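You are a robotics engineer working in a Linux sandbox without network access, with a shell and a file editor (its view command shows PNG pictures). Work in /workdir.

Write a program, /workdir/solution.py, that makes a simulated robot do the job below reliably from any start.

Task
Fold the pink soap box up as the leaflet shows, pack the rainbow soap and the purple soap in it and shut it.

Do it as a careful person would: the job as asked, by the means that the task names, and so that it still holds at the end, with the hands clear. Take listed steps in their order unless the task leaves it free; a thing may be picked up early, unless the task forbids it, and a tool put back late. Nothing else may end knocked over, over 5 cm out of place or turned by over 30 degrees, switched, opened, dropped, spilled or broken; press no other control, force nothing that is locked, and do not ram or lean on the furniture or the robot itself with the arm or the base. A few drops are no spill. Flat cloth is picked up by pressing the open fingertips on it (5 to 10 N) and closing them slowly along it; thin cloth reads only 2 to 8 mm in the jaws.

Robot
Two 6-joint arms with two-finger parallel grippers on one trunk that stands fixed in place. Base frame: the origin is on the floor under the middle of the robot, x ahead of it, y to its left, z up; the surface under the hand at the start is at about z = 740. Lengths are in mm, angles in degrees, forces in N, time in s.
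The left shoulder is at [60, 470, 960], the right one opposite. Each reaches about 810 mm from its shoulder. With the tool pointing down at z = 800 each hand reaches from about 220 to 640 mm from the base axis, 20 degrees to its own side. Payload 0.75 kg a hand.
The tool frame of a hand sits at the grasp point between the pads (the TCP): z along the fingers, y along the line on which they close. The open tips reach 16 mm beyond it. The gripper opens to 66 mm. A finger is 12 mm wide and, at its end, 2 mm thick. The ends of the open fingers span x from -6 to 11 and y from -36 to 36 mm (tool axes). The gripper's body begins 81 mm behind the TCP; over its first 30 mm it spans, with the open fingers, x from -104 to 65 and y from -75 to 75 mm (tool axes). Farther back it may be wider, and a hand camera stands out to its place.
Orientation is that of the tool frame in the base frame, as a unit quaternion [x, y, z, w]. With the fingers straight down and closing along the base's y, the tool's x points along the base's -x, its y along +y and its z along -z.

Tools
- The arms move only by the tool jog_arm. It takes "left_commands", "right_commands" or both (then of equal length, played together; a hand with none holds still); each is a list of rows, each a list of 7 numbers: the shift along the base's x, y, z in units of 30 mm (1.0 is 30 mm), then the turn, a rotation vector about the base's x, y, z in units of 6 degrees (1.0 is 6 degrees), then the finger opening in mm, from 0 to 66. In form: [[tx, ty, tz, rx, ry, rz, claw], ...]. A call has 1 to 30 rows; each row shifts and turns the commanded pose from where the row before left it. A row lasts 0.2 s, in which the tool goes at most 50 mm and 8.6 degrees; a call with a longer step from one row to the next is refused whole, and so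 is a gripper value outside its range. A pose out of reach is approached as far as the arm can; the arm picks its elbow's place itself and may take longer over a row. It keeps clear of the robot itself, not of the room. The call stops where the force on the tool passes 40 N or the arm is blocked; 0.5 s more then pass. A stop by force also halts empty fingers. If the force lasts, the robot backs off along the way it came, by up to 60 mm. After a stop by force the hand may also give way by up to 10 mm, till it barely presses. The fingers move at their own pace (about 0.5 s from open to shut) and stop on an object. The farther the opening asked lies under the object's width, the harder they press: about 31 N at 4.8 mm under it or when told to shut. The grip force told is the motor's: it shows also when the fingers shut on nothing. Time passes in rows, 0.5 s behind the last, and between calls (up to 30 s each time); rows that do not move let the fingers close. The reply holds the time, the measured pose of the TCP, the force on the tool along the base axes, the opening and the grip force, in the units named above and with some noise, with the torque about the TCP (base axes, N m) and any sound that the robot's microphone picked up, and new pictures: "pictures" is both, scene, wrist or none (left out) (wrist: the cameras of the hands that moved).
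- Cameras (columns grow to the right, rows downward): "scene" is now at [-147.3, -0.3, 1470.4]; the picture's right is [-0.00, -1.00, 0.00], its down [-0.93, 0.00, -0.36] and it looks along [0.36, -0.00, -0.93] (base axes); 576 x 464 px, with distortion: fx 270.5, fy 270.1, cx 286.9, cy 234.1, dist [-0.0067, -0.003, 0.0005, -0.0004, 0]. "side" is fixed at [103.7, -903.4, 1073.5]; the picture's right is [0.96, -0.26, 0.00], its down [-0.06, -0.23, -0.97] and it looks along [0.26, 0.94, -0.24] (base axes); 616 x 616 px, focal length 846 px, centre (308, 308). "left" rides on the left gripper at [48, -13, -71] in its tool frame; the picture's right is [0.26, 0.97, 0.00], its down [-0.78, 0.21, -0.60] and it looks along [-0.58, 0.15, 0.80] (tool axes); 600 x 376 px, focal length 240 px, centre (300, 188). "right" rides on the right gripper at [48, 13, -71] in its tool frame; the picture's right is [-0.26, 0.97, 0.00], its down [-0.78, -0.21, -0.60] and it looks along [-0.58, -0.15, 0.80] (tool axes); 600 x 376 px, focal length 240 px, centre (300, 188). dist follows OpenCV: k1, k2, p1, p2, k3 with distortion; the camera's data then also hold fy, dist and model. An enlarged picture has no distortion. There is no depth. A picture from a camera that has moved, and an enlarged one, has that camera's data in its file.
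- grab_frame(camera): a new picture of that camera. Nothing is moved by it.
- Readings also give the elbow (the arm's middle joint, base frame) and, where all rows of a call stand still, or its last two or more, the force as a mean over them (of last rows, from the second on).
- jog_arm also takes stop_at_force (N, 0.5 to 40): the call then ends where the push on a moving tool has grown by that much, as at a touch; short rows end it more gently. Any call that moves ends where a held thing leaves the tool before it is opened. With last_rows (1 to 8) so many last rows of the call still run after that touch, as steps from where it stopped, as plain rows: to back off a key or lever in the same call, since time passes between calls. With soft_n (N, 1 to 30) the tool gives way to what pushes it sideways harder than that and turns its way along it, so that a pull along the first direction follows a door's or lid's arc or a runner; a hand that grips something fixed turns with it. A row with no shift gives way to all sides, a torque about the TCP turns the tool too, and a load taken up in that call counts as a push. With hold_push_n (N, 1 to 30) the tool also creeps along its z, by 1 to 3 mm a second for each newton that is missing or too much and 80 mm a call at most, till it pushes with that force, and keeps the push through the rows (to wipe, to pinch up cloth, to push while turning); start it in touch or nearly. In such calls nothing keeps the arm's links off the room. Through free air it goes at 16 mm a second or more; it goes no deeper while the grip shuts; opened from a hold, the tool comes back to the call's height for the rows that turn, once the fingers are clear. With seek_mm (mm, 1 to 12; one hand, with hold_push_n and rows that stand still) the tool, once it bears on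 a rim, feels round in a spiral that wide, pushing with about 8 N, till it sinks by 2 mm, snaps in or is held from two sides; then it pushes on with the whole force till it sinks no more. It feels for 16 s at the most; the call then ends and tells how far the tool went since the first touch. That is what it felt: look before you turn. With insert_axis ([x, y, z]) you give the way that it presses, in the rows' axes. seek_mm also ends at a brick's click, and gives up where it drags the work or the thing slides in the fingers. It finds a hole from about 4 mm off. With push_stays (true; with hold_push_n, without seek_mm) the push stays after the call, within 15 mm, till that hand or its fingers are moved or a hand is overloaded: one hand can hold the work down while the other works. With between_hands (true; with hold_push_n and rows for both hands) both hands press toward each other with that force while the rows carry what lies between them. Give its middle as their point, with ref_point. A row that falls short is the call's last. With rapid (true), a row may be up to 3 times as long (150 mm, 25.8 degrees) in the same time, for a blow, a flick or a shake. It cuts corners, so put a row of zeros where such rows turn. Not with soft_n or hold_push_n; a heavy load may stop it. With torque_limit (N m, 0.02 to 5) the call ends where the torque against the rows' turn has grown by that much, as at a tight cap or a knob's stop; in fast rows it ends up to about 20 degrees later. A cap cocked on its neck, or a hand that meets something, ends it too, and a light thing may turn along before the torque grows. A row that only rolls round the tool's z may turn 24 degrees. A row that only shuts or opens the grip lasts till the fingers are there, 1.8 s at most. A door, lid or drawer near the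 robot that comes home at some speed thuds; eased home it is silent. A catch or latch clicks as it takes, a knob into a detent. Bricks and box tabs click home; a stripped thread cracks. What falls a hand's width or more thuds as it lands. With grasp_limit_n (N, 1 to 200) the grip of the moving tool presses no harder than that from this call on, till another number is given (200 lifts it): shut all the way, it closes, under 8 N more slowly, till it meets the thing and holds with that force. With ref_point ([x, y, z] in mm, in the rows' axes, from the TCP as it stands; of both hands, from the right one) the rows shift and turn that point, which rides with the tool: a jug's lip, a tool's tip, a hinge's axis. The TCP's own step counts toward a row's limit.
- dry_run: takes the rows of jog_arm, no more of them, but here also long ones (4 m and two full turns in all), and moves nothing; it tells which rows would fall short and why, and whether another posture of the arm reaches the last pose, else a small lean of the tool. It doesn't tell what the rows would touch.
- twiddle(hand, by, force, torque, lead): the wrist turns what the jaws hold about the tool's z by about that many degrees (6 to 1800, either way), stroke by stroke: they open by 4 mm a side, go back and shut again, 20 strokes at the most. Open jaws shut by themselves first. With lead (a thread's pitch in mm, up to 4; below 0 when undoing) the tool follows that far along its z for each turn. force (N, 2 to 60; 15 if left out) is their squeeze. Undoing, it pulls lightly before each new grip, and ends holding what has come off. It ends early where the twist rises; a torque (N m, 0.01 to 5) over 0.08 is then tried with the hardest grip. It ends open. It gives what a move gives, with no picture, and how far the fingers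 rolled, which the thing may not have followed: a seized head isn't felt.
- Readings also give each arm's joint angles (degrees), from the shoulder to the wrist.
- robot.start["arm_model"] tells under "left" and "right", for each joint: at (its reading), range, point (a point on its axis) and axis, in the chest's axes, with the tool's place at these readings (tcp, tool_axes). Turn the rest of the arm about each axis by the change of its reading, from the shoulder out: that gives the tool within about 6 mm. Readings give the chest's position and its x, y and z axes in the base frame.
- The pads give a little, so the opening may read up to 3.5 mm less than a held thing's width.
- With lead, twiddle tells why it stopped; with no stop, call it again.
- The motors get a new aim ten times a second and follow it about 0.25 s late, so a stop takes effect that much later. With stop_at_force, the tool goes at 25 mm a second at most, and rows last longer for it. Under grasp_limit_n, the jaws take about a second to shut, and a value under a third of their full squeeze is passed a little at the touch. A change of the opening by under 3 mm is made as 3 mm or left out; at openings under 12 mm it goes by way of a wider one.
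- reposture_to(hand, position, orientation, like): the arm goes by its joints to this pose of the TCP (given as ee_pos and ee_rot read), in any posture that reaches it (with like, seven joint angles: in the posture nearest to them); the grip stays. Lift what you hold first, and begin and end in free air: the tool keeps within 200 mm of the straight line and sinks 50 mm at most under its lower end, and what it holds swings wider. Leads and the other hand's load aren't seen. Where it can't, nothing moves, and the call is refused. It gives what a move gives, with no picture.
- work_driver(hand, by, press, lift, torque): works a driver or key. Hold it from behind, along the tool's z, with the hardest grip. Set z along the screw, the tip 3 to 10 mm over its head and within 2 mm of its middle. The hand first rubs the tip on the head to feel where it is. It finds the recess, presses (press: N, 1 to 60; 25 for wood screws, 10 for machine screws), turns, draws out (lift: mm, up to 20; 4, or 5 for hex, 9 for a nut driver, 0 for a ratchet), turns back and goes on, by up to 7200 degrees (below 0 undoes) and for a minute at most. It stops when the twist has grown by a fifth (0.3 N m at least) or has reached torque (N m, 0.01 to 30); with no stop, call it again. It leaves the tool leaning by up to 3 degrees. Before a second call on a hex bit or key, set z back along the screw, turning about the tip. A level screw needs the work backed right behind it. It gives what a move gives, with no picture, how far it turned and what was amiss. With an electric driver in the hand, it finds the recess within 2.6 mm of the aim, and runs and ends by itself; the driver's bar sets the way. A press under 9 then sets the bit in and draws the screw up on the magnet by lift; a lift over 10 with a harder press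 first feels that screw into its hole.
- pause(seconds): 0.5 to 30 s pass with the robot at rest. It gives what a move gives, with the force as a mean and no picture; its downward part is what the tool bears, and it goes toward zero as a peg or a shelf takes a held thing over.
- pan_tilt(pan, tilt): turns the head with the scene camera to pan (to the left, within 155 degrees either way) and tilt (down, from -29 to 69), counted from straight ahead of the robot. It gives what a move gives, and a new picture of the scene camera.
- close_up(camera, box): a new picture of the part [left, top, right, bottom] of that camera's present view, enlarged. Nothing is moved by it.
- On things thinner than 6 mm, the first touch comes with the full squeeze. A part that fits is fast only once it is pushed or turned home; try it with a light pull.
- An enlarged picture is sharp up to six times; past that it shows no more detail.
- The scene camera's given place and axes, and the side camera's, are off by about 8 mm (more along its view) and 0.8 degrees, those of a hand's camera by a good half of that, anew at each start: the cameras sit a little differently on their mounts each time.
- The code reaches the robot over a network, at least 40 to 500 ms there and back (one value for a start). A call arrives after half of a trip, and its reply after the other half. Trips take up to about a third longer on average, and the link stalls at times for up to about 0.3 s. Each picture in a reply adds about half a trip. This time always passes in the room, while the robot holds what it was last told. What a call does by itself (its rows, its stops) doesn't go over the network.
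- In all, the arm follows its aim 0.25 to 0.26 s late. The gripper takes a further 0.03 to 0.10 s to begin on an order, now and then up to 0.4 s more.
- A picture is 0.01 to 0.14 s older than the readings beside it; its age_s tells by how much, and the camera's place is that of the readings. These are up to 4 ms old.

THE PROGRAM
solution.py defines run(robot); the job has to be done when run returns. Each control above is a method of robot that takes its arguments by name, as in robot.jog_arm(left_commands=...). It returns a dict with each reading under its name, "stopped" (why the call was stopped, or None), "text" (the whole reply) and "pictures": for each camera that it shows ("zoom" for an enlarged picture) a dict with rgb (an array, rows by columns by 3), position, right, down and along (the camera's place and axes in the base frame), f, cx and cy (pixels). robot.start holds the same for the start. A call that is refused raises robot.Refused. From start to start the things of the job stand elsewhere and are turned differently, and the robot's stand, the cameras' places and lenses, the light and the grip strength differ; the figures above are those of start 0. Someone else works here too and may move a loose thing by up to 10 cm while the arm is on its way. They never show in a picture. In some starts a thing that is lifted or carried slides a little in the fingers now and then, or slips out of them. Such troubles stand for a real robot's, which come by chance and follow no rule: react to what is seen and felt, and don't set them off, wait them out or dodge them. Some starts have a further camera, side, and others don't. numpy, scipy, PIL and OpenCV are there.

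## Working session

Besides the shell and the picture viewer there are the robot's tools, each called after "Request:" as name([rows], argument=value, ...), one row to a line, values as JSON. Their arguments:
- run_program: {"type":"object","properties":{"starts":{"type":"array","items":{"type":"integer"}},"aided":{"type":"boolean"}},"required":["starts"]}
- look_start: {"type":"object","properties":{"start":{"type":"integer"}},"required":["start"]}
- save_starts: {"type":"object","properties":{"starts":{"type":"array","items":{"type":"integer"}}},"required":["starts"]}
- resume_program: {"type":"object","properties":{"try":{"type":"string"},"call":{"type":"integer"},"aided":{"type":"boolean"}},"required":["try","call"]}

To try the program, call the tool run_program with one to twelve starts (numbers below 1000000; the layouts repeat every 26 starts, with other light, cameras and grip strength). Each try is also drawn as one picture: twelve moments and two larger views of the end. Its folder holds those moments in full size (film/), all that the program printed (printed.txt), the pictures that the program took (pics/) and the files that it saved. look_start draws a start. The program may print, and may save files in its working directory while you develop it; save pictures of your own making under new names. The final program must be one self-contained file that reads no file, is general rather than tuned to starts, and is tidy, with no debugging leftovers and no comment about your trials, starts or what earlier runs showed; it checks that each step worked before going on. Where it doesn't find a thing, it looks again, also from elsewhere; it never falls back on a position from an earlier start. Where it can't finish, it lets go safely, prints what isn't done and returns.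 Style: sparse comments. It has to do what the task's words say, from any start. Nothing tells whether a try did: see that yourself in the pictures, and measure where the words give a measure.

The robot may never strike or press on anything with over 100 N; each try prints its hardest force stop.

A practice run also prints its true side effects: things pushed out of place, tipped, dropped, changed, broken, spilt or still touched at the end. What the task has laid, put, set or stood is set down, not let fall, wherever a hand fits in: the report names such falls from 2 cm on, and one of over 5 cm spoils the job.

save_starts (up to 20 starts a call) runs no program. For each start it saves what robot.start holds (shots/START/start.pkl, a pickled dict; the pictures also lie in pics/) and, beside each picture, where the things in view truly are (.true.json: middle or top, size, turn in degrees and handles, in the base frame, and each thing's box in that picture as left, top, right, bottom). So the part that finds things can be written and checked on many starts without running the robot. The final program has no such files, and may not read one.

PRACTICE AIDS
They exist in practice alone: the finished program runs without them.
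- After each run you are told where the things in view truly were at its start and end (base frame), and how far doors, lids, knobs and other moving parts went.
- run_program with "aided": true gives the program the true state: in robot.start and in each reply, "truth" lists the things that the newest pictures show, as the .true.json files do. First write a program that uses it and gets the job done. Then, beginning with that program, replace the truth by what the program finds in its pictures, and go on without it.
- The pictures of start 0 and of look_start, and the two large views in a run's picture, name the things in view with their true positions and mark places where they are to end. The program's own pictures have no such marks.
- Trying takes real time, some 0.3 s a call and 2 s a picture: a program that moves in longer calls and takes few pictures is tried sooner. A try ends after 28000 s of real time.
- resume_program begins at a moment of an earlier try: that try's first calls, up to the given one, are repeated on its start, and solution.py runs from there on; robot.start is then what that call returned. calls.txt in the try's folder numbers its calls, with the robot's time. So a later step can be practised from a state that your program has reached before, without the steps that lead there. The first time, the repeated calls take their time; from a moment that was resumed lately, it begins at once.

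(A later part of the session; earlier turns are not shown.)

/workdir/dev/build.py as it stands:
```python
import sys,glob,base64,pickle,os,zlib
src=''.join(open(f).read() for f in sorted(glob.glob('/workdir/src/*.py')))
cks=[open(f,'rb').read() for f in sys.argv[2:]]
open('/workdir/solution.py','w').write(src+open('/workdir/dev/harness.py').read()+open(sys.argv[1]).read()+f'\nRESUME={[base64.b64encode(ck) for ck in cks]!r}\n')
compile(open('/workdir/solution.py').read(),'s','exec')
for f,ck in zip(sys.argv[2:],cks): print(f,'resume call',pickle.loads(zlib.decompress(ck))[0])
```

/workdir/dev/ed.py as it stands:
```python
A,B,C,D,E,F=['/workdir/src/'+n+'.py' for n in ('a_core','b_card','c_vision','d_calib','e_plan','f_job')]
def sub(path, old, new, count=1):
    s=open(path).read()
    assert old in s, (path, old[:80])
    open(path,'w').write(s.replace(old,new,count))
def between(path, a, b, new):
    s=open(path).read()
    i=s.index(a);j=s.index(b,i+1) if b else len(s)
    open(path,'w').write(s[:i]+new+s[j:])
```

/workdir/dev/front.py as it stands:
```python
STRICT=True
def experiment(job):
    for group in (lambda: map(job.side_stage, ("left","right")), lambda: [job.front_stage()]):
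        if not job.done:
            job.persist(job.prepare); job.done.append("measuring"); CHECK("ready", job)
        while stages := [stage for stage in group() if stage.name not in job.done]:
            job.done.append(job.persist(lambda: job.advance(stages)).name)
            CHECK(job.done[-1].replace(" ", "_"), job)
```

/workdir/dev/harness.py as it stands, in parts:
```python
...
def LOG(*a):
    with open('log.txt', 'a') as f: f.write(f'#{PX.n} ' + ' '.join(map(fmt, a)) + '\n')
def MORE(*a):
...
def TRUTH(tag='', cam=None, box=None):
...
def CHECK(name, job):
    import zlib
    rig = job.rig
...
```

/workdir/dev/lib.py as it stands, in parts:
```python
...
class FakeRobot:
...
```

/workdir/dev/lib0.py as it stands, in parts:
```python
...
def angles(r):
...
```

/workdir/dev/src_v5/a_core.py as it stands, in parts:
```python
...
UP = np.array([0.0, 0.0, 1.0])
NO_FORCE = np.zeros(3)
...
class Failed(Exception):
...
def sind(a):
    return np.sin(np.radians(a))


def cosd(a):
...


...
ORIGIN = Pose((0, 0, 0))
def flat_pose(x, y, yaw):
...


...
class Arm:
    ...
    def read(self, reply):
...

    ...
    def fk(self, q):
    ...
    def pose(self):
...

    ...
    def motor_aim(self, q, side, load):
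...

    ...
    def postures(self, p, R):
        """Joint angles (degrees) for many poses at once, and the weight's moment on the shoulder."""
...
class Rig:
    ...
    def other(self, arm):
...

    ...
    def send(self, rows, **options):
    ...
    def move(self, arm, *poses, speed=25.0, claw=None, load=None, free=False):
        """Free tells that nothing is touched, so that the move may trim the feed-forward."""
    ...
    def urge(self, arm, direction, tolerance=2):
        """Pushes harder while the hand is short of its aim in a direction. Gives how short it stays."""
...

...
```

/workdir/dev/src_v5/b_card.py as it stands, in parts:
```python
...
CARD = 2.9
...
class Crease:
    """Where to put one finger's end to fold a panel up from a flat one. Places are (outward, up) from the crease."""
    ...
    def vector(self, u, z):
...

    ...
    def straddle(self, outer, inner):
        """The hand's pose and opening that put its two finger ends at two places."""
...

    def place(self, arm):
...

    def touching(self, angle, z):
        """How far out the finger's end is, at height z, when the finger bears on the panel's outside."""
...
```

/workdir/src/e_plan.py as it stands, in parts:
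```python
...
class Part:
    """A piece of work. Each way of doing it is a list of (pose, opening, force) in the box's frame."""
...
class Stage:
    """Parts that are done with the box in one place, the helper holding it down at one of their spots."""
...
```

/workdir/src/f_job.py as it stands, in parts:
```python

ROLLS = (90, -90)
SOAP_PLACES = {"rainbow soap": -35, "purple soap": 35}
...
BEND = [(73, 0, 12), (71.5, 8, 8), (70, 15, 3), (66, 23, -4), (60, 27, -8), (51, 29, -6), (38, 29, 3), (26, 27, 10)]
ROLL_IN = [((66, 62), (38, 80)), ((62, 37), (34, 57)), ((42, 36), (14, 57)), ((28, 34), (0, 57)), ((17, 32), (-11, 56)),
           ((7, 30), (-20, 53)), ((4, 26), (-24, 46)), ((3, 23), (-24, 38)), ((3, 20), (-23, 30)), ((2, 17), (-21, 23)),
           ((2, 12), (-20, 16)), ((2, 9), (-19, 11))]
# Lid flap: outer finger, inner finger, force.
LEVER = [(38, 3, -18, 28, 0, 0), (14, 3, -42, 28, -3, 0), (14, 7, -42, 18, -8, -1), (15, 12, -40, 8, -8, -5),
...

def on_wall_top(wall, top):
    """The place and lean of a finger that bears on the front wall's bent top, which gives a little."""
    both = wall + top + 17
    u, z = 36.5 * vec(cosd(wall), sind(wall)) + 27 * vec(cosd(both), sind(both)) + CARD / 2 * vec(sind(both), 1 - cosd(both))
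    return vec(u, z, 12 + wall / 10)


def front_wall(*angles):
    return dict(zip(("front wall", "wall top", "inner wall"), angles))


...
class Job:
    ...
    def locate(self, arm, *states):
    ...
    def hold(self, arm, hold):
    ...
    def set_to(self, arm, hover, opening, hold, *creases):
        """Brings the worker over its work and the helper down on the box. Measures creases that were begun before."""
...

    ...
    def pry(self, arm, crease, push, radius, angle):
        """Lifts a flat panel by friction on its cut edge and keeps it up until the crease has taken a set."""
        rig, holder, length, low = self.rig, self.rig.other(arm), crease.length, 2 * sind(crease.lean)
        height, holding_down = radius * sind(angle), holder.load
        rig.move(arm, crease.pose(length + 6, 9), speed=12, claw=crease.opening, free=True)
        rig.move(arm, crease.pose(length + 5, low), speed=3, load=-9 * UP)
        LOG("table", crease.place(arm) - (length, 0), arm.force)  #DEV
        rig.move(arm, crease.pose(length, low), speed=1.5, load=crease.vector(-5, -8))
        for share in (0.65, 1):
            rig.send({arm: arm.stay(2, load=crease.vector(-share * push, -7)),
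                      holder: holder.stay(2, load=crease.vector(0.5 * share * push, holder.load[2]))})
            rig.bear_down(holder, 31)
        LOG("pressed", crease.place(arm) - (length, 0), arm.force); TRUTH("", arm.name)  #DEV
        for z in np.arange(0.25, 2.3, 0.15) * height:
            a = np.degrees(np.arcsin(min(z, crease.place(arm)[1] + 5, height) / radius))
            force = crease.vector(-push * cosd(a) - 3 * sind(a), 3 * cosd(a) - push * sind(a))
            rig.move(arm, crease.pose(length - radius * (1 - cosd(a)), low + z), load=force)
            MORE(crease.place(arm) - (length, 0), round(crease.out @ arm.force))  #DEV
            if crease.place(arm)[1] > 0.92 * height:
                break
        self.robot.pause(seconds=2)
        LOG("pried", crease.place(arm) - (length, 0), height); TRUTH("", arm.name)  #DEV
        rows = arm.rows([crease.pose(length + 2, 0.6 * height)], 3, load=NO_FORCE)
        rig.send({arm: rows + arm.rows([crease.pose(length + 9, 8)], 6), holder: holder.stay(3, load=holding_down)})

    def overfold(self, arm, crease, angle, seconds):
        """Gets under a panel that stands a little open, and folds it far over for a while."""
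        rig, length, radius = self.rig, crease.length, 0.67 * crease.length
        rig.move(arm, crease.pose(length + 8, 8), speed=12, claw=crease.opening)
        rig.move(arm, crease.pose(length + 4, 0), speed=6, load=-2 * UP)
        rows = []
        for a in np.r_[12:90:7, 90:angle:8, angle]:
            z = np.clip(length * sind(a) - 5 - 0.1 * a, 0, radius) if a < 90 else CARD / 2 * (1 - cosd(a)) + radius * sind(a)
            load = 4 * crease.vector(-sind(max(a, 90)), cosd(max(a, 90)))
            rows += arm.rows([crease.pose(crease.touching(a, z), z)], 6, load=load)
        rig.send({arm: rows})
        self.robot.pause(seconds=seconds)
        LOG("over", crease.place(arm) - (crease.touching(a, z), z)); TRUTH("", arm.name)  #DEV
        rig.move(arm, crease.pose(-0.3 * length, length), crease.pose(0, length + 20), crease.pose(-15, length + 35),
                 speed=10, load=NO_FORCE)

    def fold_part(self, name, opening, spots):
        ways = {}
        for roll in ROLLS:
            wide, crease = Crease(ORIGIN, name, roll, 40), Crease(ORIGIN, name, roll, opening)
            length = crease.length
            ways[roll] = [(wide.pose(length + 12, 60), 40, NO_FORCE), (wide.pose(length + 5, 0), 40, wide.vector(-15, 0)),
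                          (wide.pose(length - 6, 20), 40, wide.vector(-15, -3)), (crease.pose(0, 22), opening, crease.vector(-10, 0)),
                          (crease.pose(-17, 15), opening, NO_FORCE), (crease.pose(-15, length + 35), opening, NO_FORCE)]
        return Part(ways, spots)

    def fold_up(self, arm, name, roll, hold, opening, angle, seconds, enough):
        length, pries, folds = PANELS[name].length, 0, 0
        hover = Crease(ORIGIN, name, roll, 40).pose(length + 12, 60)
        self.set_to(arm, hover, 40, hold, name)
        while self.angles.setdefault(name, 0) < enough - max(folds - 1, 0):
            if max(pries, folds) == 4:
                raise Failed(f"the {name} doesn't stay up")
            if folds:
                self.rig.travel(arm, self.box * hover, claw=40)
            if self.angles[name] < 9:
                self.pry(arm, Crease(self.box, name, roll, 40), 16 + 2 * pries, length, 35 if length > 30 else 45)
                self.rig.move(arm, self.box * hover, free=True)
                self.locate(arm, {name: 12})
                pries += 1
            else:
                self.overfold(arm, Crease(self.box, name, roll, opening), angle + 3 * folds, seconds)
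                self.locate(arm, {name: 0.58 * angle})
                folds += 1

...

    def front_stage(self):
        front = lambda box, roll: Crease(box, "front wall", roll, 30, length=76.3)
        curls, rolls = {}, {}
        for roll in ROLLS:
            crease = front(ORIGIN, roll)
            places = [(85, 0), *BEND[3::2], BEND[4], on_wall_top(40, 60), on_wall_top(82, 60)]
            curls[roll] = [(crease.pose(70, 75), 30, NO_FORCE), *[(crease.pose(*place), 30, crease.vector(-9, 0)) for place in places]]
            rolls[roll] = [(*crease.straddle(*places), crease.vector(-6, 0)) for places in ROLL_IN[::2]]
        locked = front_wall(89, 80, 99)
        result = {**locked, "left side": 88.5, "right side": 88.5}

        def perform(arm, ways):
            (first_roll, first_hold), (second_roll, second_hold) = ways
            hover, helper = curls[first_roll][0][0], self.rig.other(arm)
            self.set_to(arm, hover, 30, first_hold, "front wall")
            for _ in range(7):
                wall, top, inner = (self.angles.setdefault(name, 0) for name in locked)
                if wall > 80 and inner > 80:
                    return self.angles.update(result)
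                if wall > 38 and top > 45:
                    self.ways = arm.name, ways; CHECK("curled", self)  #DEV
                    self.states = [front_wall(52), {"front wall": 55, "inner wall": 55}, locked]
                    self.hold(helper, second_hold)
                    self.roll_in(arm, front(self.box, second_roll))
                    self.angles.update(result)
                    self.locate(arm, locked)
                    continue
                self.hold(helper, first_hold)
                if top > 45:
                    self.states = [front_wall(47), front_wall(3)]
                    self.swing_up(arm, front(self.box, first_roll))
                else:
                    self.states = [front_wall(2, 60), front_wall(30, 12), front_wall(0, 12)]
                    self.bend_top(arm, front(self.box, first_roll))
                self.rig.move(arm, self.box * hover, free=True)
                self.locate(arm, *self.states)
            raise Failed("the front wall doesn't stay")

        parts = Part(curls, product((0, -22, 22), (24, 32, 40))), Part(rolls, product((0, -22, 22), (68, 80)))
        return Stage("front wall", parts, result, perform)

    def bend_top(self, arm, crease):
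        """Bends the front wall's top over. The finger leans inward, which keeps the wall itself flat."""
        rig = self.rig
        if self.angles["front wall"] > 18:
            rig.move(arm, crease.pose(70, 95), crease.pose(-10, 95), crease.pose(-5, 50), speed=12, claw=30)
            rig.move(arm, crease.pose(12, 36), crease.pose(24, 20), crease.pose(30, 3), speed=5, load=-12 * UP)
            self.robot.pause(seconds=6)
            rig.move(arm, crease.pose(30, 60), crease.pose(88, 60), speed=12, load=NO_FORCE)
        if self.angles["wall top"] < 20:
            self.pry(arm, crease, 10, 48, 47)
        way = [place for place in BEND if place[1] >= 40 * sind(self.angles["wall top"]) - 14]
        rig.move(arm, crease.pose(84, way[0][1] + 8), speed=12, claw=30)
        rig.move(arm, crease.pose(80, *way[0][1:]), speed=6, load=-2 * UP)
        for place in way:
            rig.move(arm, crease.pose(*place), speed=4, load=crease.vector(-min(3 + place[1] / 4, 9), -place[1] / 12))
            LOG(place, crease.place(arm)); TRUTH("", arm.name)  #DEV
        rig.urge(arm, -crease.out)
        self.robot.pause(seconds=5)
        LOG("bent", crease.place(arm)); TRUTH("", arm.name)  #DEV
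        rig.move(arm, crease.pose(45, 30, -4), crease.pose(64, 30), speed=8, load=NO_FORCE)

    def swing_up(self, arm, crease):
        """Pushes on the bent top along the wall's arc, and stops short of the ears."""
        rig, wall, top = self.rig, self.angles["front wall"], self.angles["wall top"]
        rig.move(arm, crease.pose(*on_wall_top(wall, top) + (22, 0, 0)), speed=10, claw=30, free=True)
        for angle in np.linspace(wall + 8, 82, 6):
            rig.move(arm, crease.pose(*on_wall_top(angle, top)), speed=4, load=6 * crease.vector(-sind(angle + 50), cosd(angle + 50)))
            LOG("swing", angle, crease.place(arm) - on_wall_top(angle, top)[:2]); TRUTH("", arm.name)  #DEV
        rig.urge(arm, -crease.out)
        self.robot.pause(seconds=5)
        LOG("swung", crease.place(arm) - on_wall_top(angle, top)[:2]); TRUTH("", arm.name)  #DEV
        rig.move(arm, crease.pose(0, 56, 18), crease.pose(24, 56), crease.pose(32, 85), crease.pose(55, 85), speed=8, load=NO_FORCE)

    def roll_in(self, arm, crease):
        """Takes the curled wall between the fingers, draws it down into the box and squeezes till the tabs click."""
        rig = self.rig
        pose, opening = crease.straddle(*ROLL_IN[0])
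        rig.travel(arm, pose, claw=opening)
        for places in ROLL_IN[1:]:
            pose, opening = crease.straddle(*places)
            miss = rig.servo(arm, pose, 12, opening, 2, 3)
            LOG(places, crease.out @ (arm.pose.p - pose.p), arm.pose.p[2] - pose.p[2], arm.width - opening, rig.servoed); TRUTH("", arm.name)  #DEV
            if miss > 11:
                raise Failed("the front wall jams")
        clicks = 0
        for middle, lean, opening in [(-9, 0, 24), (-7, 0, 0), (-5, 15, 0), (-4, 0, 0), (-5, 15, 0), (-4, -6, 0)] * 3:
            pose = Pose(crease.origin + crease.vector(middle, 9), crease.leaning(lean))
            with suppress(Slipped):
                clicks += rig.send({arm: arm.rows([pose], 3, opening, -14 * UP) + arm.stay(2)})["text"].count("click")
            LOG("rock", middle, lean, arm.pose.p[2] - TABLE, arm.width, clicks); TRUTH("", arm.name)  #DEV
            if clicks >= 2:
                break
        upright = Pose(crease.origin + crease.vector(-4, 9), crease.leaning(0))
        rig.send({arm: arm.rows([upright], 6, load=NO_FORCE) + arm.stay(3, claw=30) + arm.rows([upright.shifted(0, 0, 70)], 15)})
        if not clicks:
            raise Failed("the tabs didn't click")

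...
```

```bash
cd /workdir && python3 - <<'E'
exec(open('/workdir/dev/ed.py').read())
between(F,'ROLL_IN = [','# Lid flap','''ROLL_IN = [((66, 57), (38, 75)), ((62, 31), (34, 51)), ((42, 30), (14, 51)), ((28, 30), (0, 51)), ((17, 30), (-11, 51)),
           ((7, 28), (-20, 49)), ((4, 26), (-24, 44)), ((3, 23), (-24, 37)), ((3, 20), (-23, 30)), ((2, 17), (-21, 23)),
           ((2, 12), (-20, 16)), ((2, 9), (-19, 11))]
''')
between(F,'def on_wall_top','def front_wall','')
between(F,'    def overfold','    def fold_part','''    def overfold(self, arm, crease, angle, seconds, force=4):
        """Gets under a panel that stands a little open, and folds it far over for a while."""
        rig, length, radius = self.rig, crease.length, 0.67 * crease.length
        rig.move(arm, crease.pose(length + 8, 8), speed=12, claw=crease.opening)
        rig.move(arm, crease.pose(length + 4, 0), speed=6, load=-2 * UP)
        rows = []
        for a in np.r_[12:min(angle, 90):7, 90:angle:8, angle]:
            z = np.clip(length * sind(a) - 5 - 0.1 * a, 0, radius) if a < 90 else CARD / 2 * (1 - cosd(a)) + radius * sind(a)
            load = force * crease.vector(-sind(max(a, 90)), cosd(max(a, 90)))
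            rows += arm.rows([crease.pose(crease.touching(a, z), z)], 6, load=load)
        rig.send({arm: rows})
        if angle < 90:
            LOG("swing", crease.place(arm) - (crease.touching(a, z), z)); TRUTH("", arm.name)  #DEV
            rig.urge(arm, -crease.out, 1.5)
        self.robot.pause(seconds=seconds)
        LOG("over", crease.place(arm) - (crease.touching(a, z), z)); TRUTH("", arm.name)  #DEV

''')
sub(F,'''                self.overfold(arm, Crease(self.box, name, roll, opening), angle + 3 * folds, seconds)
''','''                crease = Crease(self.box, name, roll, opening)
                self.overfold(arm, crease, angle + 3 * folds, seconds)
                self.rig.move(arm, crease.pose(-0.3 * length, length), crease.pose(0, length + 20), crease.pose(-15, length + 35),
                              speed=10, load=NO_FORCE)
''')
between(F,'    def front_stage','    def bend_top','''    def front_stage(self):
        front = lambda box, roll: Crease(box, "front wall", roll, 30, length=76.3)
        foot = lambda box, roll: Crease(box, "front wall", roll, 50, lean=22, length=38.2)
        curls, rolls = {}, {}
        for roll in ROLLS:
            crease, under = front(ORIGIN, roll), foot(ORIGIN, roll)
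            curls[roll] = [(crease.pose(75, 75), 30, NO_FORCE),
                           *[(crease.pose(*place), 30, crease.vector(-9, 0)) for place in ((85, 0), *BEND[3:])],
                           *[(under.pose(*place), 50, crease.vector(-12, 0)) for place in ((40, 0), (5, 25))]]
            rolls[roll] = [(*crease.straddle(*places), crease.vector(-6, 0)) for places in ROLL_IN[::2]]
        locked = front_wall(89, 80, 99)
        result = {**locked, "left side": 88.5, "right side": 88.5}

        def perform(arm, ways):
            (first_roll, first_hold), (second_roll, second_hold) = ways
            hover, helper = curls[first_roll][0][0], self.rig.other(arm)
            self.set_to(arm, hover, 30, first_hold, "front wall")
            for _ in range(8):
                wall, top, inner = (self.angles.setdefault(name, 0) for name in locked)
                if wall > 80 and inner > 80:
                    return self.angles.update(result)
                if wall > 38 and top > 45:
                    self.ways = arm.name, ways; CHECK("curled", self)  #DEV
                    self.states = [front_wall(52), {"front wall": 55, "inner wall": 55}, locked]
                    self.hold(helper, second_hold)
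                    self.roll_in(arm, front(self.box, second_roll))
                    self.angles.update(result)
                    self.locate(arm, locked)
                    continue
                self.hold(helper, first_hold)
                if top > 45:
                    self.states = [front_wall(47), front_wall(15), front_wall(3)]
                    self.swing_up(arm, foot(self.box, first_roll))
                else:
                    self.states = [front_wall(2, 64), front_wall(30, 12), front_wall(0, 12)]
                    self.bend_top(arm, front(self.box, first_roll))
                self.rig.move(arm, self.box * hover, claw=30, free=True)
                self.locate(arm, *self.states)
            raise Failed("the front wall doesn't stay")

        parts = Part(curls, product((0, -22, 22), (24, 32, 40))), Part(rolls, product((0, -22, 22), (68, 80)))
        return Stage("front wall", parts, result, perform)

''')
between(F,'    def swing_up','    def roll_in','''    def swing_up(self, arm, crease):
        """Raises the wall with its bent top between the fingers, and stops short of the ears."""
        self.rig.move(arm, crease.pose(70, 42), speed=12, claw=crease.opening, free=True)
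        if self.angles["front wall"] < 9:
            self.pry(arm, crease, 12, crease.length, 40)
        else:
            self.overfold(arm, crease, 83, 5, 7)
        self.rig.move(arm, crease.pose(38, 22), crease.pose(66, 42), speed=8, load=NO_FORCE)

''')
sub(F,'''            MORE(crease.place(arm) - (length, 0), round(crease.out @ arm.force))  #DEV
''','''            MORE(crease.place(arm) - (length, 0), round(crease.out @ arm.force))  #DEV
            if JOINTS: LOG("  ", np.degrees(arm.q), np.degrees(arm.motor_aim(arm.goal, arm.side, arm.load) - arm.q), arm.side, arm.force, arm.sent.p - arm.fk(arm.q)[0].p, holder.force); TRUTH("", arm.name)  #DEV
''')
sub(F,'''        LOG("pressed", crease.place(arm) - (length, 0), arm.force); TRUTH("", arm.name)  #DEV
''','''        LOG("pressed", crease.place(arm) - (length, 0), arm.force); TRUTH("", arm.name)  #DEV
        if JOINTS: LOG("  ", np.degrees(arm.q), np.degrees(arm.motor_aim(arm.goal, arm.side, arm.load) - arm.q), arm.side, arm.force, arm.sent.p - arm.fk(arm.q)[0].p, holder.force)  #DEV
''')
sub(F,'ROLLS = (90, -90)','JOINTS = True  #DEV\nROLLS = (90, -90)')
E
python3 dev/t2.py 22 22 | tail -1; python3 dev/build.py dev/front.py runs/082_start12/ck_left_side.pkl runs/082_start5/ck_right_side.pkl runs/082_start10/ck_right_side.pkl runs/082_start16/ck_left_side.pkl runs/082_start22/ck_left_side.pkl runs/082_start25/ck_left_side.pkl
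```

```text
22 >>rs:L(360,160,22)0.35 >ls:R(360,120,72)0.69 >fw:L(340,180,152)0.21 >llw:L(320,180,-128)0.10 >rlw:L(440,100,62)0.31 >lf:L(340,80,-18)0.17 >sal:R(340,60,2)0.24 31s
runs/082_start12/ck_left_side.pkl resume call 125
runs/082_start5/ck_right_side.pkl resume call 97
runs/082_start10/ck_right_side.pkl resume call 165
runs/082_start16/ck_left_side.pkl resume call 181
runs/082_start22/ck_left_side.pkl resume call 219
runs/082_start25/ck_left_side.pkl resume call 188
```

Request:
resume_program(try="runs/082_start12", call=125, aided=true)

```text
start 12: the program ran to its end; ended at 509 s after 143 calls; force stops 0; side effects: soap box is still touched; picture: runs/083_start12/film.png
truly, at the start (base frame, mm): pink soap box middle [365.0, 243.0, 741.0], turned 172.0 degrees; rainbow soap middle [546.0, -178.0, 758.0], turned 67.0 degrees; pink soap box inside top [365.0, 241.0, 743.0], turned 172.0 degrees; purple soap middle [460.0, -134.0, 758.0], turned 60.0 degrees; pink soap box lid flap middle [337.0, 50.0, 741.0], turned to 0.0 degrees (shut 90.0, open 0.0); soap board middle [503.0, -156.0, 743.0], turned 63.0 degrees; pink soap box lid middle [346.0, 110.0, 741.0], turned to -0.0 degrees (shut 90.0, open 0.0); pink soap box back wall middle [355.0, 174.0, 741.0], turned to -0.0 degrees (shut 90.0, open 0.0); pink soap box left lid wing middle [439.0, 94.0, 741.0], turned to 0.0 degrees (shut 90.0, open 0.0); pink soap box front wall middle [375.0, 312.0, 741.0], turned to -0.0 degrees (shut 90.0, open 0.0); pink soap box right side middle [262.0, 258.0, 741.0], turned to 0.0 degrees (shut 90.0, open 0.0); pink soap box right back ear middle [252.0, 190.0, 741.0], turned to 0.0 degrees (shut 90.0, open 0.0); pink soap box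 right lid wing middle [252.0, 121.0, 741.0], turned to 0.0 degrees (shut 90.0, open 0.0); pink soap box left side middle [469.0, 228.0, 741.0], turned to 0.0 degrees (shut 90.0, open 0.0); pink soap box left back ear middle [459.0, 160.0, 741.0], turned to 0.0 degrees (shut 90.0, open 0.0); pink soap box wall top middle [378.0, 333.0, 741.0], turned to -0.0 degrees (shut 90.0, open 0.0)
truly, at the end (base frame, mm): pink soap box middle [356.0, 104.0, 741.0], turned -100.0 degrees; rainbow soap middle [546.0, -178.0, 758.0], turned 67.0 degrees; pink soap box inside top [358.0, 104.0, 743.0], turned -100.0 degrees; purple soap middle [460.0, -134.0, 758.0], turned 60.0 degrees; pink soap box left side middle [372.0, 193.0, 759.0], turned to 79.1 degrees (shut 90.0, open 0.0); pink soap box left back ear middle [417.0, 164.0, 763.0], turned to 85.7 degrees (shut 90.0, open 0.0); pink soap box left front ear middle [318.0, 180.0, 763.0], turned to 84.6 degrees (shut 90.0, open 0.0); pink soap box right side middle [339.0, 3.0, 750.0], turned to 28.3 degrees (shut 90.0, open 0.0); pink soap box back wall middle [425.0, 92.0, 741.0], turned to 0.2 degrees (shut 90.0, open 0.0); pink soap box front wall middle [288.0, 116.0, 742.0], turned to 0.1 degrees (shut 90.0, open 0.0); pink soap box right front ear middle [270.0, 15.0, 750.0], turned to 0.1 degrees (shut 90.0, open 0.0); pink soap box wall top middle [266.0, 119.0, 742.0], turned to -0.0 degrees (shut 90.0, open 0.0); pink soap box right back ear middle [407.0, -8.0, 750.0], turned to 0.3 degrees (shut 90.0, open 0.0); pink soap box inner wall middle [246.0, 123.0, 742.0], turned to -0.0 degrees (shut 90.0, open 0.0); pink soap box lid middle [489.0, 81.0, 742.0], turned to -0.1 degrees (shut 90.0, open 0.0); pink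 soap box left lid wing middle [507.0, 174.0, 742.0], turned to 0.4 degrees (shut 90.0, open 0.0)
truly, parts that move: pink soap box lid flap turns from 90 (shut) to 0 (open) degrees: 0 at the start, 0 to 0.3 on the way, 0.3 at the end; pink soap box lid turns from 90 (shut) to 0 (open) degrees: -0 at the start, -0.1 to 0.1 on the way, -0.1 at the end; pink soap box back wall turns from 90 (shut) to 0 (open) degrees: -0 at the start, -0.1 to 0.3 on the way, 0.2 at the end; pink soap box left lid wing turns from 90 (shut) to 0 (open) degrees: 0 at the start, 0 to 0.5 on the way, 0.4 at the end; pink soap box front wall turns from 90 (shut) to 0 (open) degrees: -0 at the start, -0 to 0.2 on the way, 0.1 at the end; pink soap box right side turns from 90 (shut) to 0 (open) degrees: 0 at the start, 0 to 76 on the way, 28.3 at the end; pink soap box right back ear turns from 90 (shut) to 0 (open) degrees: 0 at the start, 0 to 0.3 on the way, 0.3 at the end; pink soap box right lid wing turns from 90 (shut) to 0 (open) degrees: 0 at the start, -0.1 to 0.3 on the way, 0 at the end
QUIT ['measuring', 'left side']
```

Request:
resume_program(try="runs/082_start10", call=165, aided=true)

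```text
start 10: the program ran to its end; ended at 580 s after 145 calls; force stops 0; side effects: none; picture: runs/084_start10/film.png
truly, at the start (base frame, mm): pink soap box middle [328.0, 167.0, 741.0], turned -147.0 degrees; rainbow soap middle [294.0, -324.0, 758.0], turned -20.0 degrees; pink soap box inside top [329.0, 166.0, 743.0], turned -147.0 degrees; purple soap middle [334.0, -236.0, 758.0], turned -27.0 degrees; pink soap box left side middle [416.0, 224.0, 741.0], turned to 0.0 degrees (shut 90.0, open 0.0); pink soap box back wall middle [366.0, 109.0, 741.0], turned to -0.0 degrees (shut 90.0, open 0.0); pink soap box left back ear middle [453.0, 166.0, 741.0], turned to 0.0 degrees (shut 90.0, open 0.0); pink soap box front wall middle [290.0, 226.0, 741.0], turned to -0.0 degrees (shut 90.0, open 0.0); pink soap box left front ear middle [377.0, 283.0, 741.0], turned to 0.0 degrees (shut 90.0, open 0.0); pink soap box wall top middle [278.0, 244.0, 741.0], turned to -0.0 degrees (shut 90.0, open 0.0); pink soap box left lid wing middle [481.0, 104.0, 741.0], turned to 0.0 degrees (shut 90.0, open 0.0); pink soap box lid middle [400.0, 55.0, 741.0], turned to -0.0 degrees (shut 90.0, open 0.0); pink soap box inner wall middle [267.0, 262.0, 741.0], turned to -0.0 degrees (shut 90.0, open 0.0); soap board middle [314.0, -280.0, 743.0], turned -24.0 degrees; pink soap box right side middle [240.0, 111.0, 741.0], turned to 0.0 degrees (shut 90.0, open 0.0); pink soap box right back ear middle [277.0, 53.0, 741.0], turned to 0.0 degrees (shut 90.0, open 0.0)
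truly, at the end (base frame, mm): pink soap box middle [344.0, 117.0, 741.0], turned 163.0 degrees; rainbow soap middle [294.0, -324.0, 758.0], turned -20.0 degrees; pink soap box inside top [343.0, 116.0, 743.0], turned 163.0 degrees; purple soap middle [334.0, -236.0, 758.0], turned -27.0 degrees; pink soap box back wall middle [324.0, 50.0, 741.0], turned to -0.0 degrees (shut 90.0, open 0.0); pink soap box left back ear middle [393.0, 50.0, 760.0], turned to 84.0 degrees (shut 90.0, open 0.0); pink soap box right back ear middle [266.0, 88.0, 760.0], turned to 84.7 degrees (shut 90.0, open 0.0); pink soap box lid middle [305.0, -11.0, 742.0], turned to 0.2 degrees (shut 90.0, open 0.0); pink soap box left side middle [427.0, 92.0, 760.0], turned to 88.0 degrees (shut 90.0, open 0.0); pink soap box wall top middle [358.0, 164.0, 778.0], turned to 81.9 degrees (shut 90.0, open 0.0); pink soap box left lid wing middle [395.0, -41.0, 742.0], turned to 0.0 degrees (shut 90.0, open 0.0); pink soap box inner wall middle [357.0, 160.0, 761.0], turned to 96.9 degrees (shut 90.0, open 0.0); pink soap box right side middle [260.0, 142.0, 760.0], turned to 88.0 degrees (shut 90.0, open 0.0); pink soap box front wall middle [359.0, 167.0, 760.0], turned to 89.2 degrees (shut 90.0, open 0.0); pink soap box lid flap middle [288.0, -69.0, 742.0], turned to -0.0 degrees (shut 90.0, open 0.0); pink soap box right lid wing middle [214.0, 14.0, 742.0], turned to 0.1 degrees (shut 90.0, open 0.0)
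truly, parts that move: pink soap box left side turns from 90 (shut) to 0 (open) degrees: 0 at the start, 0 to 138.3 on the way, 88 at the end; pink soap box back wall turns from 90 (shut) to 0 (open) degrees: -0 at the start, -0 to 1 on the way, -0 at the end; pink soap box left back ear turns from 90 (shut) to 0 (open) degrees: 0 at the start, -8.6 to 142.7 on the way, 84 at the end; pink soap box front wall turns from 90 (shut) to 0 (open) degrees: -0 at the start, -0.1 to 89.5 on the way, 89.2 at the end; pink soap box left front ear turns from 90 (shut) to 0 (open) degrees: 0 at the start, -8.7 to 143.7 on the way, 89.4 at the end; pink soap box wall top turns from 90 (shut) to 0 (open) degrees: -0 at the start, -0 to 106.8 on the way, 81.9 at the end; pink soap box left lid wing turns from 90 (shut) to 0 (open) degrees: 0 at the start, 0 to 0 on the way, 0 at the end; pink soap box lid turns from 90 (shut) to 0 (open) degrees: -0 at the start, -0.1 to 0.2 on the way, 0.2 at the end
```

```bash
cd /workdir; sed -n '/ bent /,$p' runs/084_start10/log.txt | grep -v "^#[0-9]*    " | cut -c1-200; echo; sed -n '/ pressed /,/ pried /p' runs/083_start12/log.txt | head -32 | cut -c1-220
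```

```text
#221 bent [18.7 29.2] |  {IW:7.8}
#225 locate left [[73 1.00] [74 0.99]] [-2.  -1.6] {front wall:6.7 wall top:58.0} [[37176 4.2 60.9] [36637 32.1 22.3] [37188 6.7 58.0]] |  {IW:1.5 WT:61.2 FW:1.3} err [-4.1  3.9 -0. ]
#228 table [5.6 0.4] [-4.6  5.2 16.4]
#230 press right [  1.1   3.7 -27.7] [-1.7 -2.8 24. ]
#231 press right [  1.1   3.7 -32.1] [ 0.5  0.4 30. ]
#232 press right [  1.8   5.7 -32.1] [-0.4 -2.8 32.9]
#232 pressed [-4.   0.9] [ 0.  11.2  7.5] |  {WT:66.2}
#246 pried [-14.6  23.5] 24.6 |  {FW:46.2}
#251 locate left [[99 0.88] [51 0.44]] [ 0.7 -0.3] {front wall:19.9} [[28893 19.9] [28893 19.9] [28893 19.9]] |  {FW:22.5} err [-3.4  3.6 -0.4]
#255 swing [-3.6  1.2] |  {WT:60.0 BW:1.0 FW:83.7 LFE:89.1 RFE:89.9}
#257 over [-3.6  1.2] |  {WT:58.0 FW:87.7 LFE:94.8 RFE:95.6}
#261 locate left [[53 1.00] [60 1.00]] [ 0.2 -1.6] {front wall:38.6} [[28237 38.6] [28237 38.6] [28229 38.5]] |  {IW:-0.80 WT:48.8 FW:38.2 LFE:84.8 RFE:86.1} err [-3.2  1.9 -0.2]
#261 == curled t 524 real 185
#264 press right [  0.   0. -14.] [-4.4 -2.5 15. ]
#265 press right [  0.    0.  -23.8] [ 1.9  4.5 22.2]
#266 press right [  0.    0.  -29.2] [ 5.8  7.6 28.4]
#268 [[62 31] [34 51]] 1.2 -0.18 -1.2 [0.99 0] | 
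#270 [[42 30] [14 51]] 0.63 0.70 0.90 [0.96 0] |  {WT:61.1 FW:54.4}
#272 [[28 30] [0 51]] -0.08 0.11 0.90 [1.6 0] |  {WT:68.3 IW:0.80 FW:67.3}
#274 [[17 30] [-11 51]] 0.48 -0.42 0.90 [0.86 0] |  {WT:72.6 FW:74.3}
#276 [[7 28] [-20 49]] 0.07 1.1 -0.41 [1.2 0] |  {WT:74.9 IW:3.4 FW:79.0 LFE:90.9 RFE:91.7}
#280 [[4 26] [-24 44]] -1.1 1.3 1.1 [6.9 2] |  {IW:7.6 FW:85.7 LFE:102 RFE:103 LS:81.8 RS:81.5}
#284 [[3 23] [-24 37]] 1.1 -1.8 0.29 [8.5 2] |  {WT:96.5 FW:83.3 LFE:90.6 RFE:92.4 LS:90.6 RS:90.8}
#287 [[3 20] [-23 30]] -0.20 -0.80 1.3 [13.0 1] |  {WT:92.6 IW:28.5 FW:85.0 LFE:89.2 RFE:89.2}
#289 STOP stopped in row 2 (left hand): the held thing left the tool; the commanded pose is now the  True
#290 [[2 17] [-21 23]] -0.43 -1.9 0.33 [10.7 0] |  {WT:97.4 FW:87.5 IW:42.6}
#293 STOP stopped in row 2 (left hand): the held thing left the tool; the commanded pose is now the  True
#295 [[2 12] [-20 16]] -1.4 0.48 0.34 [0.27 2] |  {IW:51.1}
#297 [[2 9] [-19 11]] -0.60 1.8 -0.30 [1.3 0] |  {IW:57.3}
#299 rock -9 0 3.2 24.8 0 | 
#301 rock -7 0 2.5 18.7 0 |  {IW:84.4 WT:80.8 RS:89.5 LS:89.6}
#303 rock -5 15 1.8 13.2 0 |  {FW:89.5 IW:107 BW:-0.0 WT:71.4}
#305 TEXT [heard: click, click]
#305 rock -4 0 3.0 8.4 2 |  {IW:98.7 WT:82.0 RS:88.0 LS:88.0}
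#308 locate left [[39 0.99] [41 0.99]] [-1.2  1.1] {front wall:91.7 wall top:78.9 inner wall:100}  |  {IW:96.9} err [-4.4  3.1 -0.1]
#310 == front_wall t 580 real 272
#310 end t 580 real 272

#148 pressed [-4.4  1. ] [ -7.4 -24.9  19.2] | 
#149    [  58.3   45.9   78.5    6.9   44.2 -116.1] [ 1.1 -0.3 -1.9  0.5 -0.9 -0.1] [ 1.  1. -1. -1.  1.  1.] [ -7.4 -24.9  19.2] [-1.8 19.2 13.2] [-2.8 13.2 28.7] | [-4.1  0.2] 20
#150    [  58.3   45.9   78.4    6.9   44.3 -116. ] [ 1.2 -4.5 -2.5  0.6 -0.6 -0.1] [ 1. -1. -1. -1.  1.  1.] [ -5.4 -19.8  -5.5] [ 5.  32.3 57.9] [-3.  13.6 32. ] |  | [-4.2  0.8] 18
#152    [  58.2   45.9   78.3    6.9   44.4 -116. ] [ 1.2 -4.7 -2.5  0.5 -0.4 -0. ] [ 1. -1. -1. -1.  1.  1.] [ -2.3 -17.8  -6.9] [ 4.6 32.  60.3] [-1.6 13.6 31.3] |  {RS:1.7} | [-4.   1.6] 17
#154    [  58.2   45.8   78.4    6.9   44.4 -116. ] [ 1.2 -4.9 -2.6  0.5 -0.   0. ] [ 1. -1. -1. -1.  1.  1.] [ -2.6 -16.6  -7.2] [ 4.2 31.9 62.1] [-1.4 13.1 30. ] |  {RS:2.9} | [-4.3  2.3] 13
#156    [  58.3   45.8   78.2    6.8   44.7 -115.9] [ 1.2 -5.2 -2.4  0.6  0.1 -0. ] [ 1. -1. -1. -1.  1.  1.] [ -1.6 -13.2  -6.9] [ 3.9 31.2 63.8] [-1.9 13.2 28.7] |  {RS:4.1} | [-3.9  3.2] 11
#158    [  58.2   45.6   78.3    6.8   44.8 -115.9] [ 1.2 -5.3 -2.5  0.5  0.4  0.1] [ 1. -1. -1. -1.  1.  1.] [  1.2 -11.7  -8.4] [ 3.4 31.3 65.3] [-2.1 13.8 29.8] |  {RS:5.1} | [-4.   4.3] 10
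#160    [  58.3   45.6   78.1    6.7   45.1 -116. ] [ 1.2 -5.5 -2.4  0.6  0.5  0.3] [ 1. -1. -1. -1.  1.  1.] [  0.5 -10.7  -9. ] [ 3.1 30.7 66.6] [-0.8 12.5 30.3] |  {RS:6.9} | [-4.2  6. ] 9
#162    [  58.3   45.6   77.7    6.6   45.8 -115.9] [ 1.2 -5.7 -2.1  0.6  0.3  0.2] [ 1. -1. -1. -1.  1.  1.] [ 2.5 -9.2 -9.4] [ 2.8 30.1 67.1] [-1.  13.3 29.8] |  {RS:9.8} | [-4.3  6.7] 6
#164    [  58.3   45.5   77.7    6.6   45.9 -115.8] [ 1.2 -5.8 -2.2  0.6  0.7  0.2] [ 1. -1. -1. -1.  1.  1.] [ 3.3 -6.7 -7.9] [ 2.2 29.6 68. ] [-2.2 13.3 29.4] |  {RS:11.1} | [-4.1  7.2] 2
#166    [  58.3   45.4   77.8    6.6   45.9 -115.9] [ 1.2 -5.9 -2.4  0.5  1.1  0.3] [ 1. -1. -1. -1.  1.  1.] [  5.8  -2.8 -10.3] [ 2.3 29.4 69.9] [-3.1 11.5 30.5] |  {RS:12.3} | [-4.4  9. ] 1
#168    [  58.3   45.4   77.4    6.6   46.4 -115.9] [ 1.2 -6.1 -2.2  0.5  1.   0.4] [ 1. -1. -1. -1.  1.  1.] [  5.6  -2.6 -10.7] [ 1.9 28.8 70.8] [-2.4 12.2 28.8] |  {RS:14.9} | [-22.8  47.4] 0
#170    [  59.4   41.7   76.7    6.8   46.8 -115.3] [ 0.1 -2.5 -1.7  0.2  1.1 -0.1] [ 1. -1. -1. -1.  1.  1.] [ 0.7  0.2 -2.1] [ 4.5 10.7 32.9] [-1.9 11.1 27.4] |  {RS:0.10}
#172 pried [-22.8  47.4] 20.8 | 
#181 pressed [-5.   1.2] [ -9.9 -29.4  12.2] | 
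#182    [  58.    46.1   78.1    7.    44.3 -116.4] [ 1.3 -0.5 -1.7  0.7 -1.3 -0.1] [ 1.  1. -1. -1.  1.  1.] [ -9.9 -29.4  12.2] [-3.2 21.4 15. ] [-2.6 14.4 28.9] | [-4.9  0.4] 19
#183    [  58.    46.1   78.     7.1   44.4 -116.5] [ 1.3 -4.6 -2.3  0.7 -1.1  0.1] [ 1. -1. -1. -1.  1.  1.] [ -2.9 -18.5  -4.6] [ 3.6 33.8 59.1] [-2.8 16.2 31.5] |  | [-5.   0.7] 20
#185    [  57.9   46.    78.1    7.1   44.3 -116.6] [ 1.4 -4.9 -2.4  0.6 -0.6  0.3] [ 1. -1. -1. -1.  1.  1.] [ -3.1 -19.6  -5.1] [ 3.1 33.5 61.5] [-2.4 16.1 32. ] |  | [-5.   1.1] 15
#187    [  57.9   46.    78.1    7.1   44.4 -116.6] [ 1.4 -5.1 -2.4  0.5 -0.3  0.4] [ 1. -1. -1. -1.  1.  1.] [ -0.6 -15.6  -6.2] [ 2.7 33.2 63.8] [-2.7 16.  31.5] |  {RS:1.8} | [-4.9  1.8] 17
#189    [  57.9   46.    77.9    7.1   44.6 -116.6] [ 1.4 -5.4 -2.3  0.6 -0.2  0.5] [ 1. -1. -1. -1.  1.  1.] [ -0.5 -17.6  -7.3] [ 2.1 32.9 65.8] [-2.8 15.8 29.9] |  {RS:2.8} | [-4.9  2.6] 13
#191    [  57.9   45.9   78.     7.1   44.7 -116.6] [ 1.4 -5.6 -2.3  0.6  0.1  0.5] [ 1. -1. -1. -1.  1.  1.] [  0.5 -13.7  -7.6] [ 1.9 32.6 67.4] [-2.6 15.  30.3] |  {RS:4.0} | [-4.6  4.2] 12
#193    [  57.9   45.8   77.7    6.9   45.3 -116.1] [ 1.4 -5.7 -2.2  0.6  0.   0.1] [ 1. -1. -1. -1.  1.  1.] [  2.5 -12.2  -9. ] [ 1.6 32.4 68.1] [-1.6 14.9 30.4] |  {RS:7.1} | [-4.7  5.1] 12
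#195    [  57.9   45.7   77.7    6.9   45.4 -116.1] [ 1.4 -5.8 -2.2  0.6  0.4  0.2] [ 1. -1. -1. -1.  1.  1.] [  2.2 -12.3  -8.5] [ 1.  31.7 68.7] [-2.1 15.6 29.6] |  {RS:8.4} | [-4.6  6.1] 7
#197    [  57.9   45.6   77.6    6.8   45.6 -116. ] [ 1.4 -5.9 -2.2  0.7  0.6  0.2] [ 1. -1. -1. -1.  1.  1.] [ 4.4 -7.8 -9.3] [ 0.8 31.4 70. ] [-2.2 15.3 30.2] |  {RS:9.8} | [-4.6  7.1] 4
#199    [  58.    45.6   77.5    6.7   45.9 -116.2] [ 1.4 -6.1 -2.2  0.7  0.7  0.4] [ 1. -1. -1. -1.  1.  1.] [  4.9  -5.5 -10. ] [ 0.5 30.9 71.1] [-2.6 15.3 30. ] |  {RS:11.6} | [-4.6  8.1] 3
#201    [  58.    45.5   77.3    6.6   46.2 -116. ] [ 1.4 -6.2 -2.2  0.8  0.9  0.3] [ 1. -1. -1. -1.  1.  1.] [  5.7  -3.7 -10.9] [ 0.2 30.5 72.1] [-1.5 14.1 28.3] |  {RS:13.1} | [-4.5  8.8] -1
#203    [  58.    45.4   77.4    6.6   46.3 -116. ] [ 1.4 -6.3 -2.3  0.7  1.3  0.4] [ 1. -1. -1. -1.  1.  1.] [  7.1  -0.7 -11.3] [ 0.1 30.1 73.4] [-2.2 12.7 29.4] |  {RS:14.3} | [-26.   50.8] 0
#205    [  59.3   41.4   76.5    7.2   46.5 -115.7] [ 0.1 -2.5 -1.6  0.   1.5  0.1] [ 1. -1. -1. -1.  1.  1.] [-0.6 -0.3 -3.4] [ 3.4  9.1 32.5] [-0.7 11.5 26.4] |  {RS:0.50}
#207 pried [-26.   50.8] 20.8 | 
#216 pressed [-6.   1.3] [-10.4 -30.2  14. ] | 
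#217    [  58.    46.1   78.     7.    44.4 -116.3] [ 1.4 -0.5 -1.8  0.9 -1.7 -0.3] [ 1.  1. -1. -1.  1.  1.] [-10.4 -30.2  14. ] [-2.8 23.4 16.2] [-1.5 12.3 26.9] | [-6.5  1.3] 29
#218    [  58.    46.1   77.9    6.8   44.4 -116.3] [ 1.4 -4.6 -2.3  1.1 -1.3 -0.2] [ 1. -1. -1. -1.  1.  1.] [ -7.5 -27.7  -4.8] [ 2.8 35.2 59.1] [-0.6 14.7 29.8] |  {RS:2.2} | [-7.1  2. ] 26
```

```bash
cd /workdir && cat > dev/t14.py <<'E'
exec(open('/workdir/dev/lib.py').read())
job=Job(FakeRobot(0));out=[]
for f in glob.glob('/workdir/runs/082*/log.txt'):
    L=open(f).read().split('\n')
    for i,l in enumerate(L):
        m=re.search(r'do (\w+ side) \[ *(\S+) +(\S+) +(\S+?) *\] \S+ (\w+) \[\[(-?90)',l)
        if not m: continue
        arm=getattr(job.rig,m[5]);box=flat_pose(*map(float,m.group(2,3,4)));c=Crease(box,m[1],int(m[6]),40);P=c.pose(c.length,0)
        q,g=arm.postures(P.p[None],P.R[None]);o=P.p-arm.points[1];r=np.hypot(*o[:2]);F=c.vector(-16,4.6)
        pl=next(x for x in L[i:] if 'pressed' in x or 'TROUBLE' in x)
        z=[float(a) for a in re.findall(r'\| \[ *\S+ +(\S+?) *\] -?\d+',pl)]
        out.append((g[0]+(r*F[2]-o[2]*(F@(o*(1,1,0)))/r)/1000,f.split('_')[1][:7],m[5],g[0],r,F@(o*(1,1,0))/r,q[0].round(),z[:7]))
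for o in sorted(out,key=lambda o:o[0]):LOG(*o)
E
python3 dev/t14.py
```

```text
8.0 start13 left 7.5 387.0 -5.8 [ 28.  32. 107.  15.  47. -37.] [6.7 9.4 11.6 16.9 19.5]
8.0 start18 left 7.6 393.5 -6.4 [ 28.  33. 105.  14.  49. -39.] [4.6 6.3 8.7 11.1 14.6 18.6 21.1]
8.9 start10 left 8.2 429.0 -6.1 [ 30.  38.  95.  13.  53. -36.] [4.8 6.9 10.2 13.1 15.2 20.2]
8.9 start20 left 8.2 427.9 -5.6 [ 29.  38.  96.  14.  53. -35.] [6.3 8.7 11.5 15.1 17.5 21.9]
9.1 start16 left 8.9 460.3 -8.6 [ 29.  43.  84.  11.  60. -43.] [8.5 11.6 14.2 17.6 21.3]
9.2 start3/ left 9.0 467.3 -9.2 [ 29.  45.  81.  11.  62. -45.] [8.3 10.3 13.7 16.8 19.9]
9.5 start12 left 9.4 484.1 -9.8 [ 30.  48.  75.  10.  66. -46.] [8.5 10.2 13.0 14.9 17.9 22.0]
9.6 start7/ left 9.3 482.8 -8.7 [ 32.  47.  76.  11.  64. -42.] [6.8 8.7 10.4 13.4 17.7 22.4]
10.2 start16 left 7.7 416.0 2.9 [ 29.  33. 105.  18.  42.  -9.] [5.9 8.6 12.6 15.4 20.4]
10.6 start5/ left 9.6 502.9 -5.7 [ 32.  49.  72.  12.  65. -31.] [4.8 7.4 9.7 12.6 17.2 20.5]
10.8 start13 left 8.2 446.2 2.2 [33. 37. 97. 17. 47. -9.] [7.1 8.1 10.6 16.3 17.4 19.0 22.0]
11.2 start18 left 8.6 464.9 2.3 [29. 40. 91. 16. 49. -8.] [3.9 6.6 8.9 13.5 18.8 25.0]
11.9 start25 left 9.2 499.3 1.9 [39. 45. 80. 15. 55. -7.] [3.4 5.9 8.1 12.0 16.5 22.4]
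12.0 start0/ right 8.8 483.1 4.5 [44. 41. 88. 16. 49.  1.] [5.3 7.0 10.4 16.1 19.6]
13.7 start22 right 9.3 518.6 9.7 [53. 45. 82. 14. 48. 24.] [0.50 3.8 6.9 13.3 21.4]
13.8 start0/ right 8.5 491.4 13.8 [  49.   38.   95.   11.   38. -131.] [1.1 3.0 6.6 7.9 13.3 19.8]
14.0 start25 right 8.8 504.5 13.2 [  44.   40.   91.   11.   40. -135.] [-0.40 0.20 1.7 13.4 35.8]
14.2 start10 right 8.9 512.4 13.8 [  50.   41.   89.   10.   41. -130.] [1.4 4.2 8.1 13.2 19.7]
14.7 start5/ right 9.0 522.3 15.2 [  54.   42.   87.    6.   40. -114.] [1.6 2.0 2.5 2.9 3.2 3.7 4.3]
14.9 start20 right 9.2 532.5 15.0 [  56.   44.   83.    7.   42. -117.] [-1.6 -0.70 -0.60 17.1 31.3]
15.1 start3/ right 9.4 541.3 14.8 [  59.   45.   80.    7.   44. -119.] [0.00 0.40 0.60 1.2 1.8 3.3 4.2]
15.3 start7/ right 9.4 543.9 15.5 [  59.   45.   80.    5.   43. -109.] []
15.3 start22 right 9.4 541.7 15.8 [  60.   45.   81.    3.   42. -102.] [0.40 0.80 1.2 1.8 2.2 2.3 2.7]
15.3 start12 right 9.5 547.8 15.1 [  58.   46.   78.    6.   44. -115.] [0.30 0.70 1.2 1.9 2.4 2.9 5.1]
```

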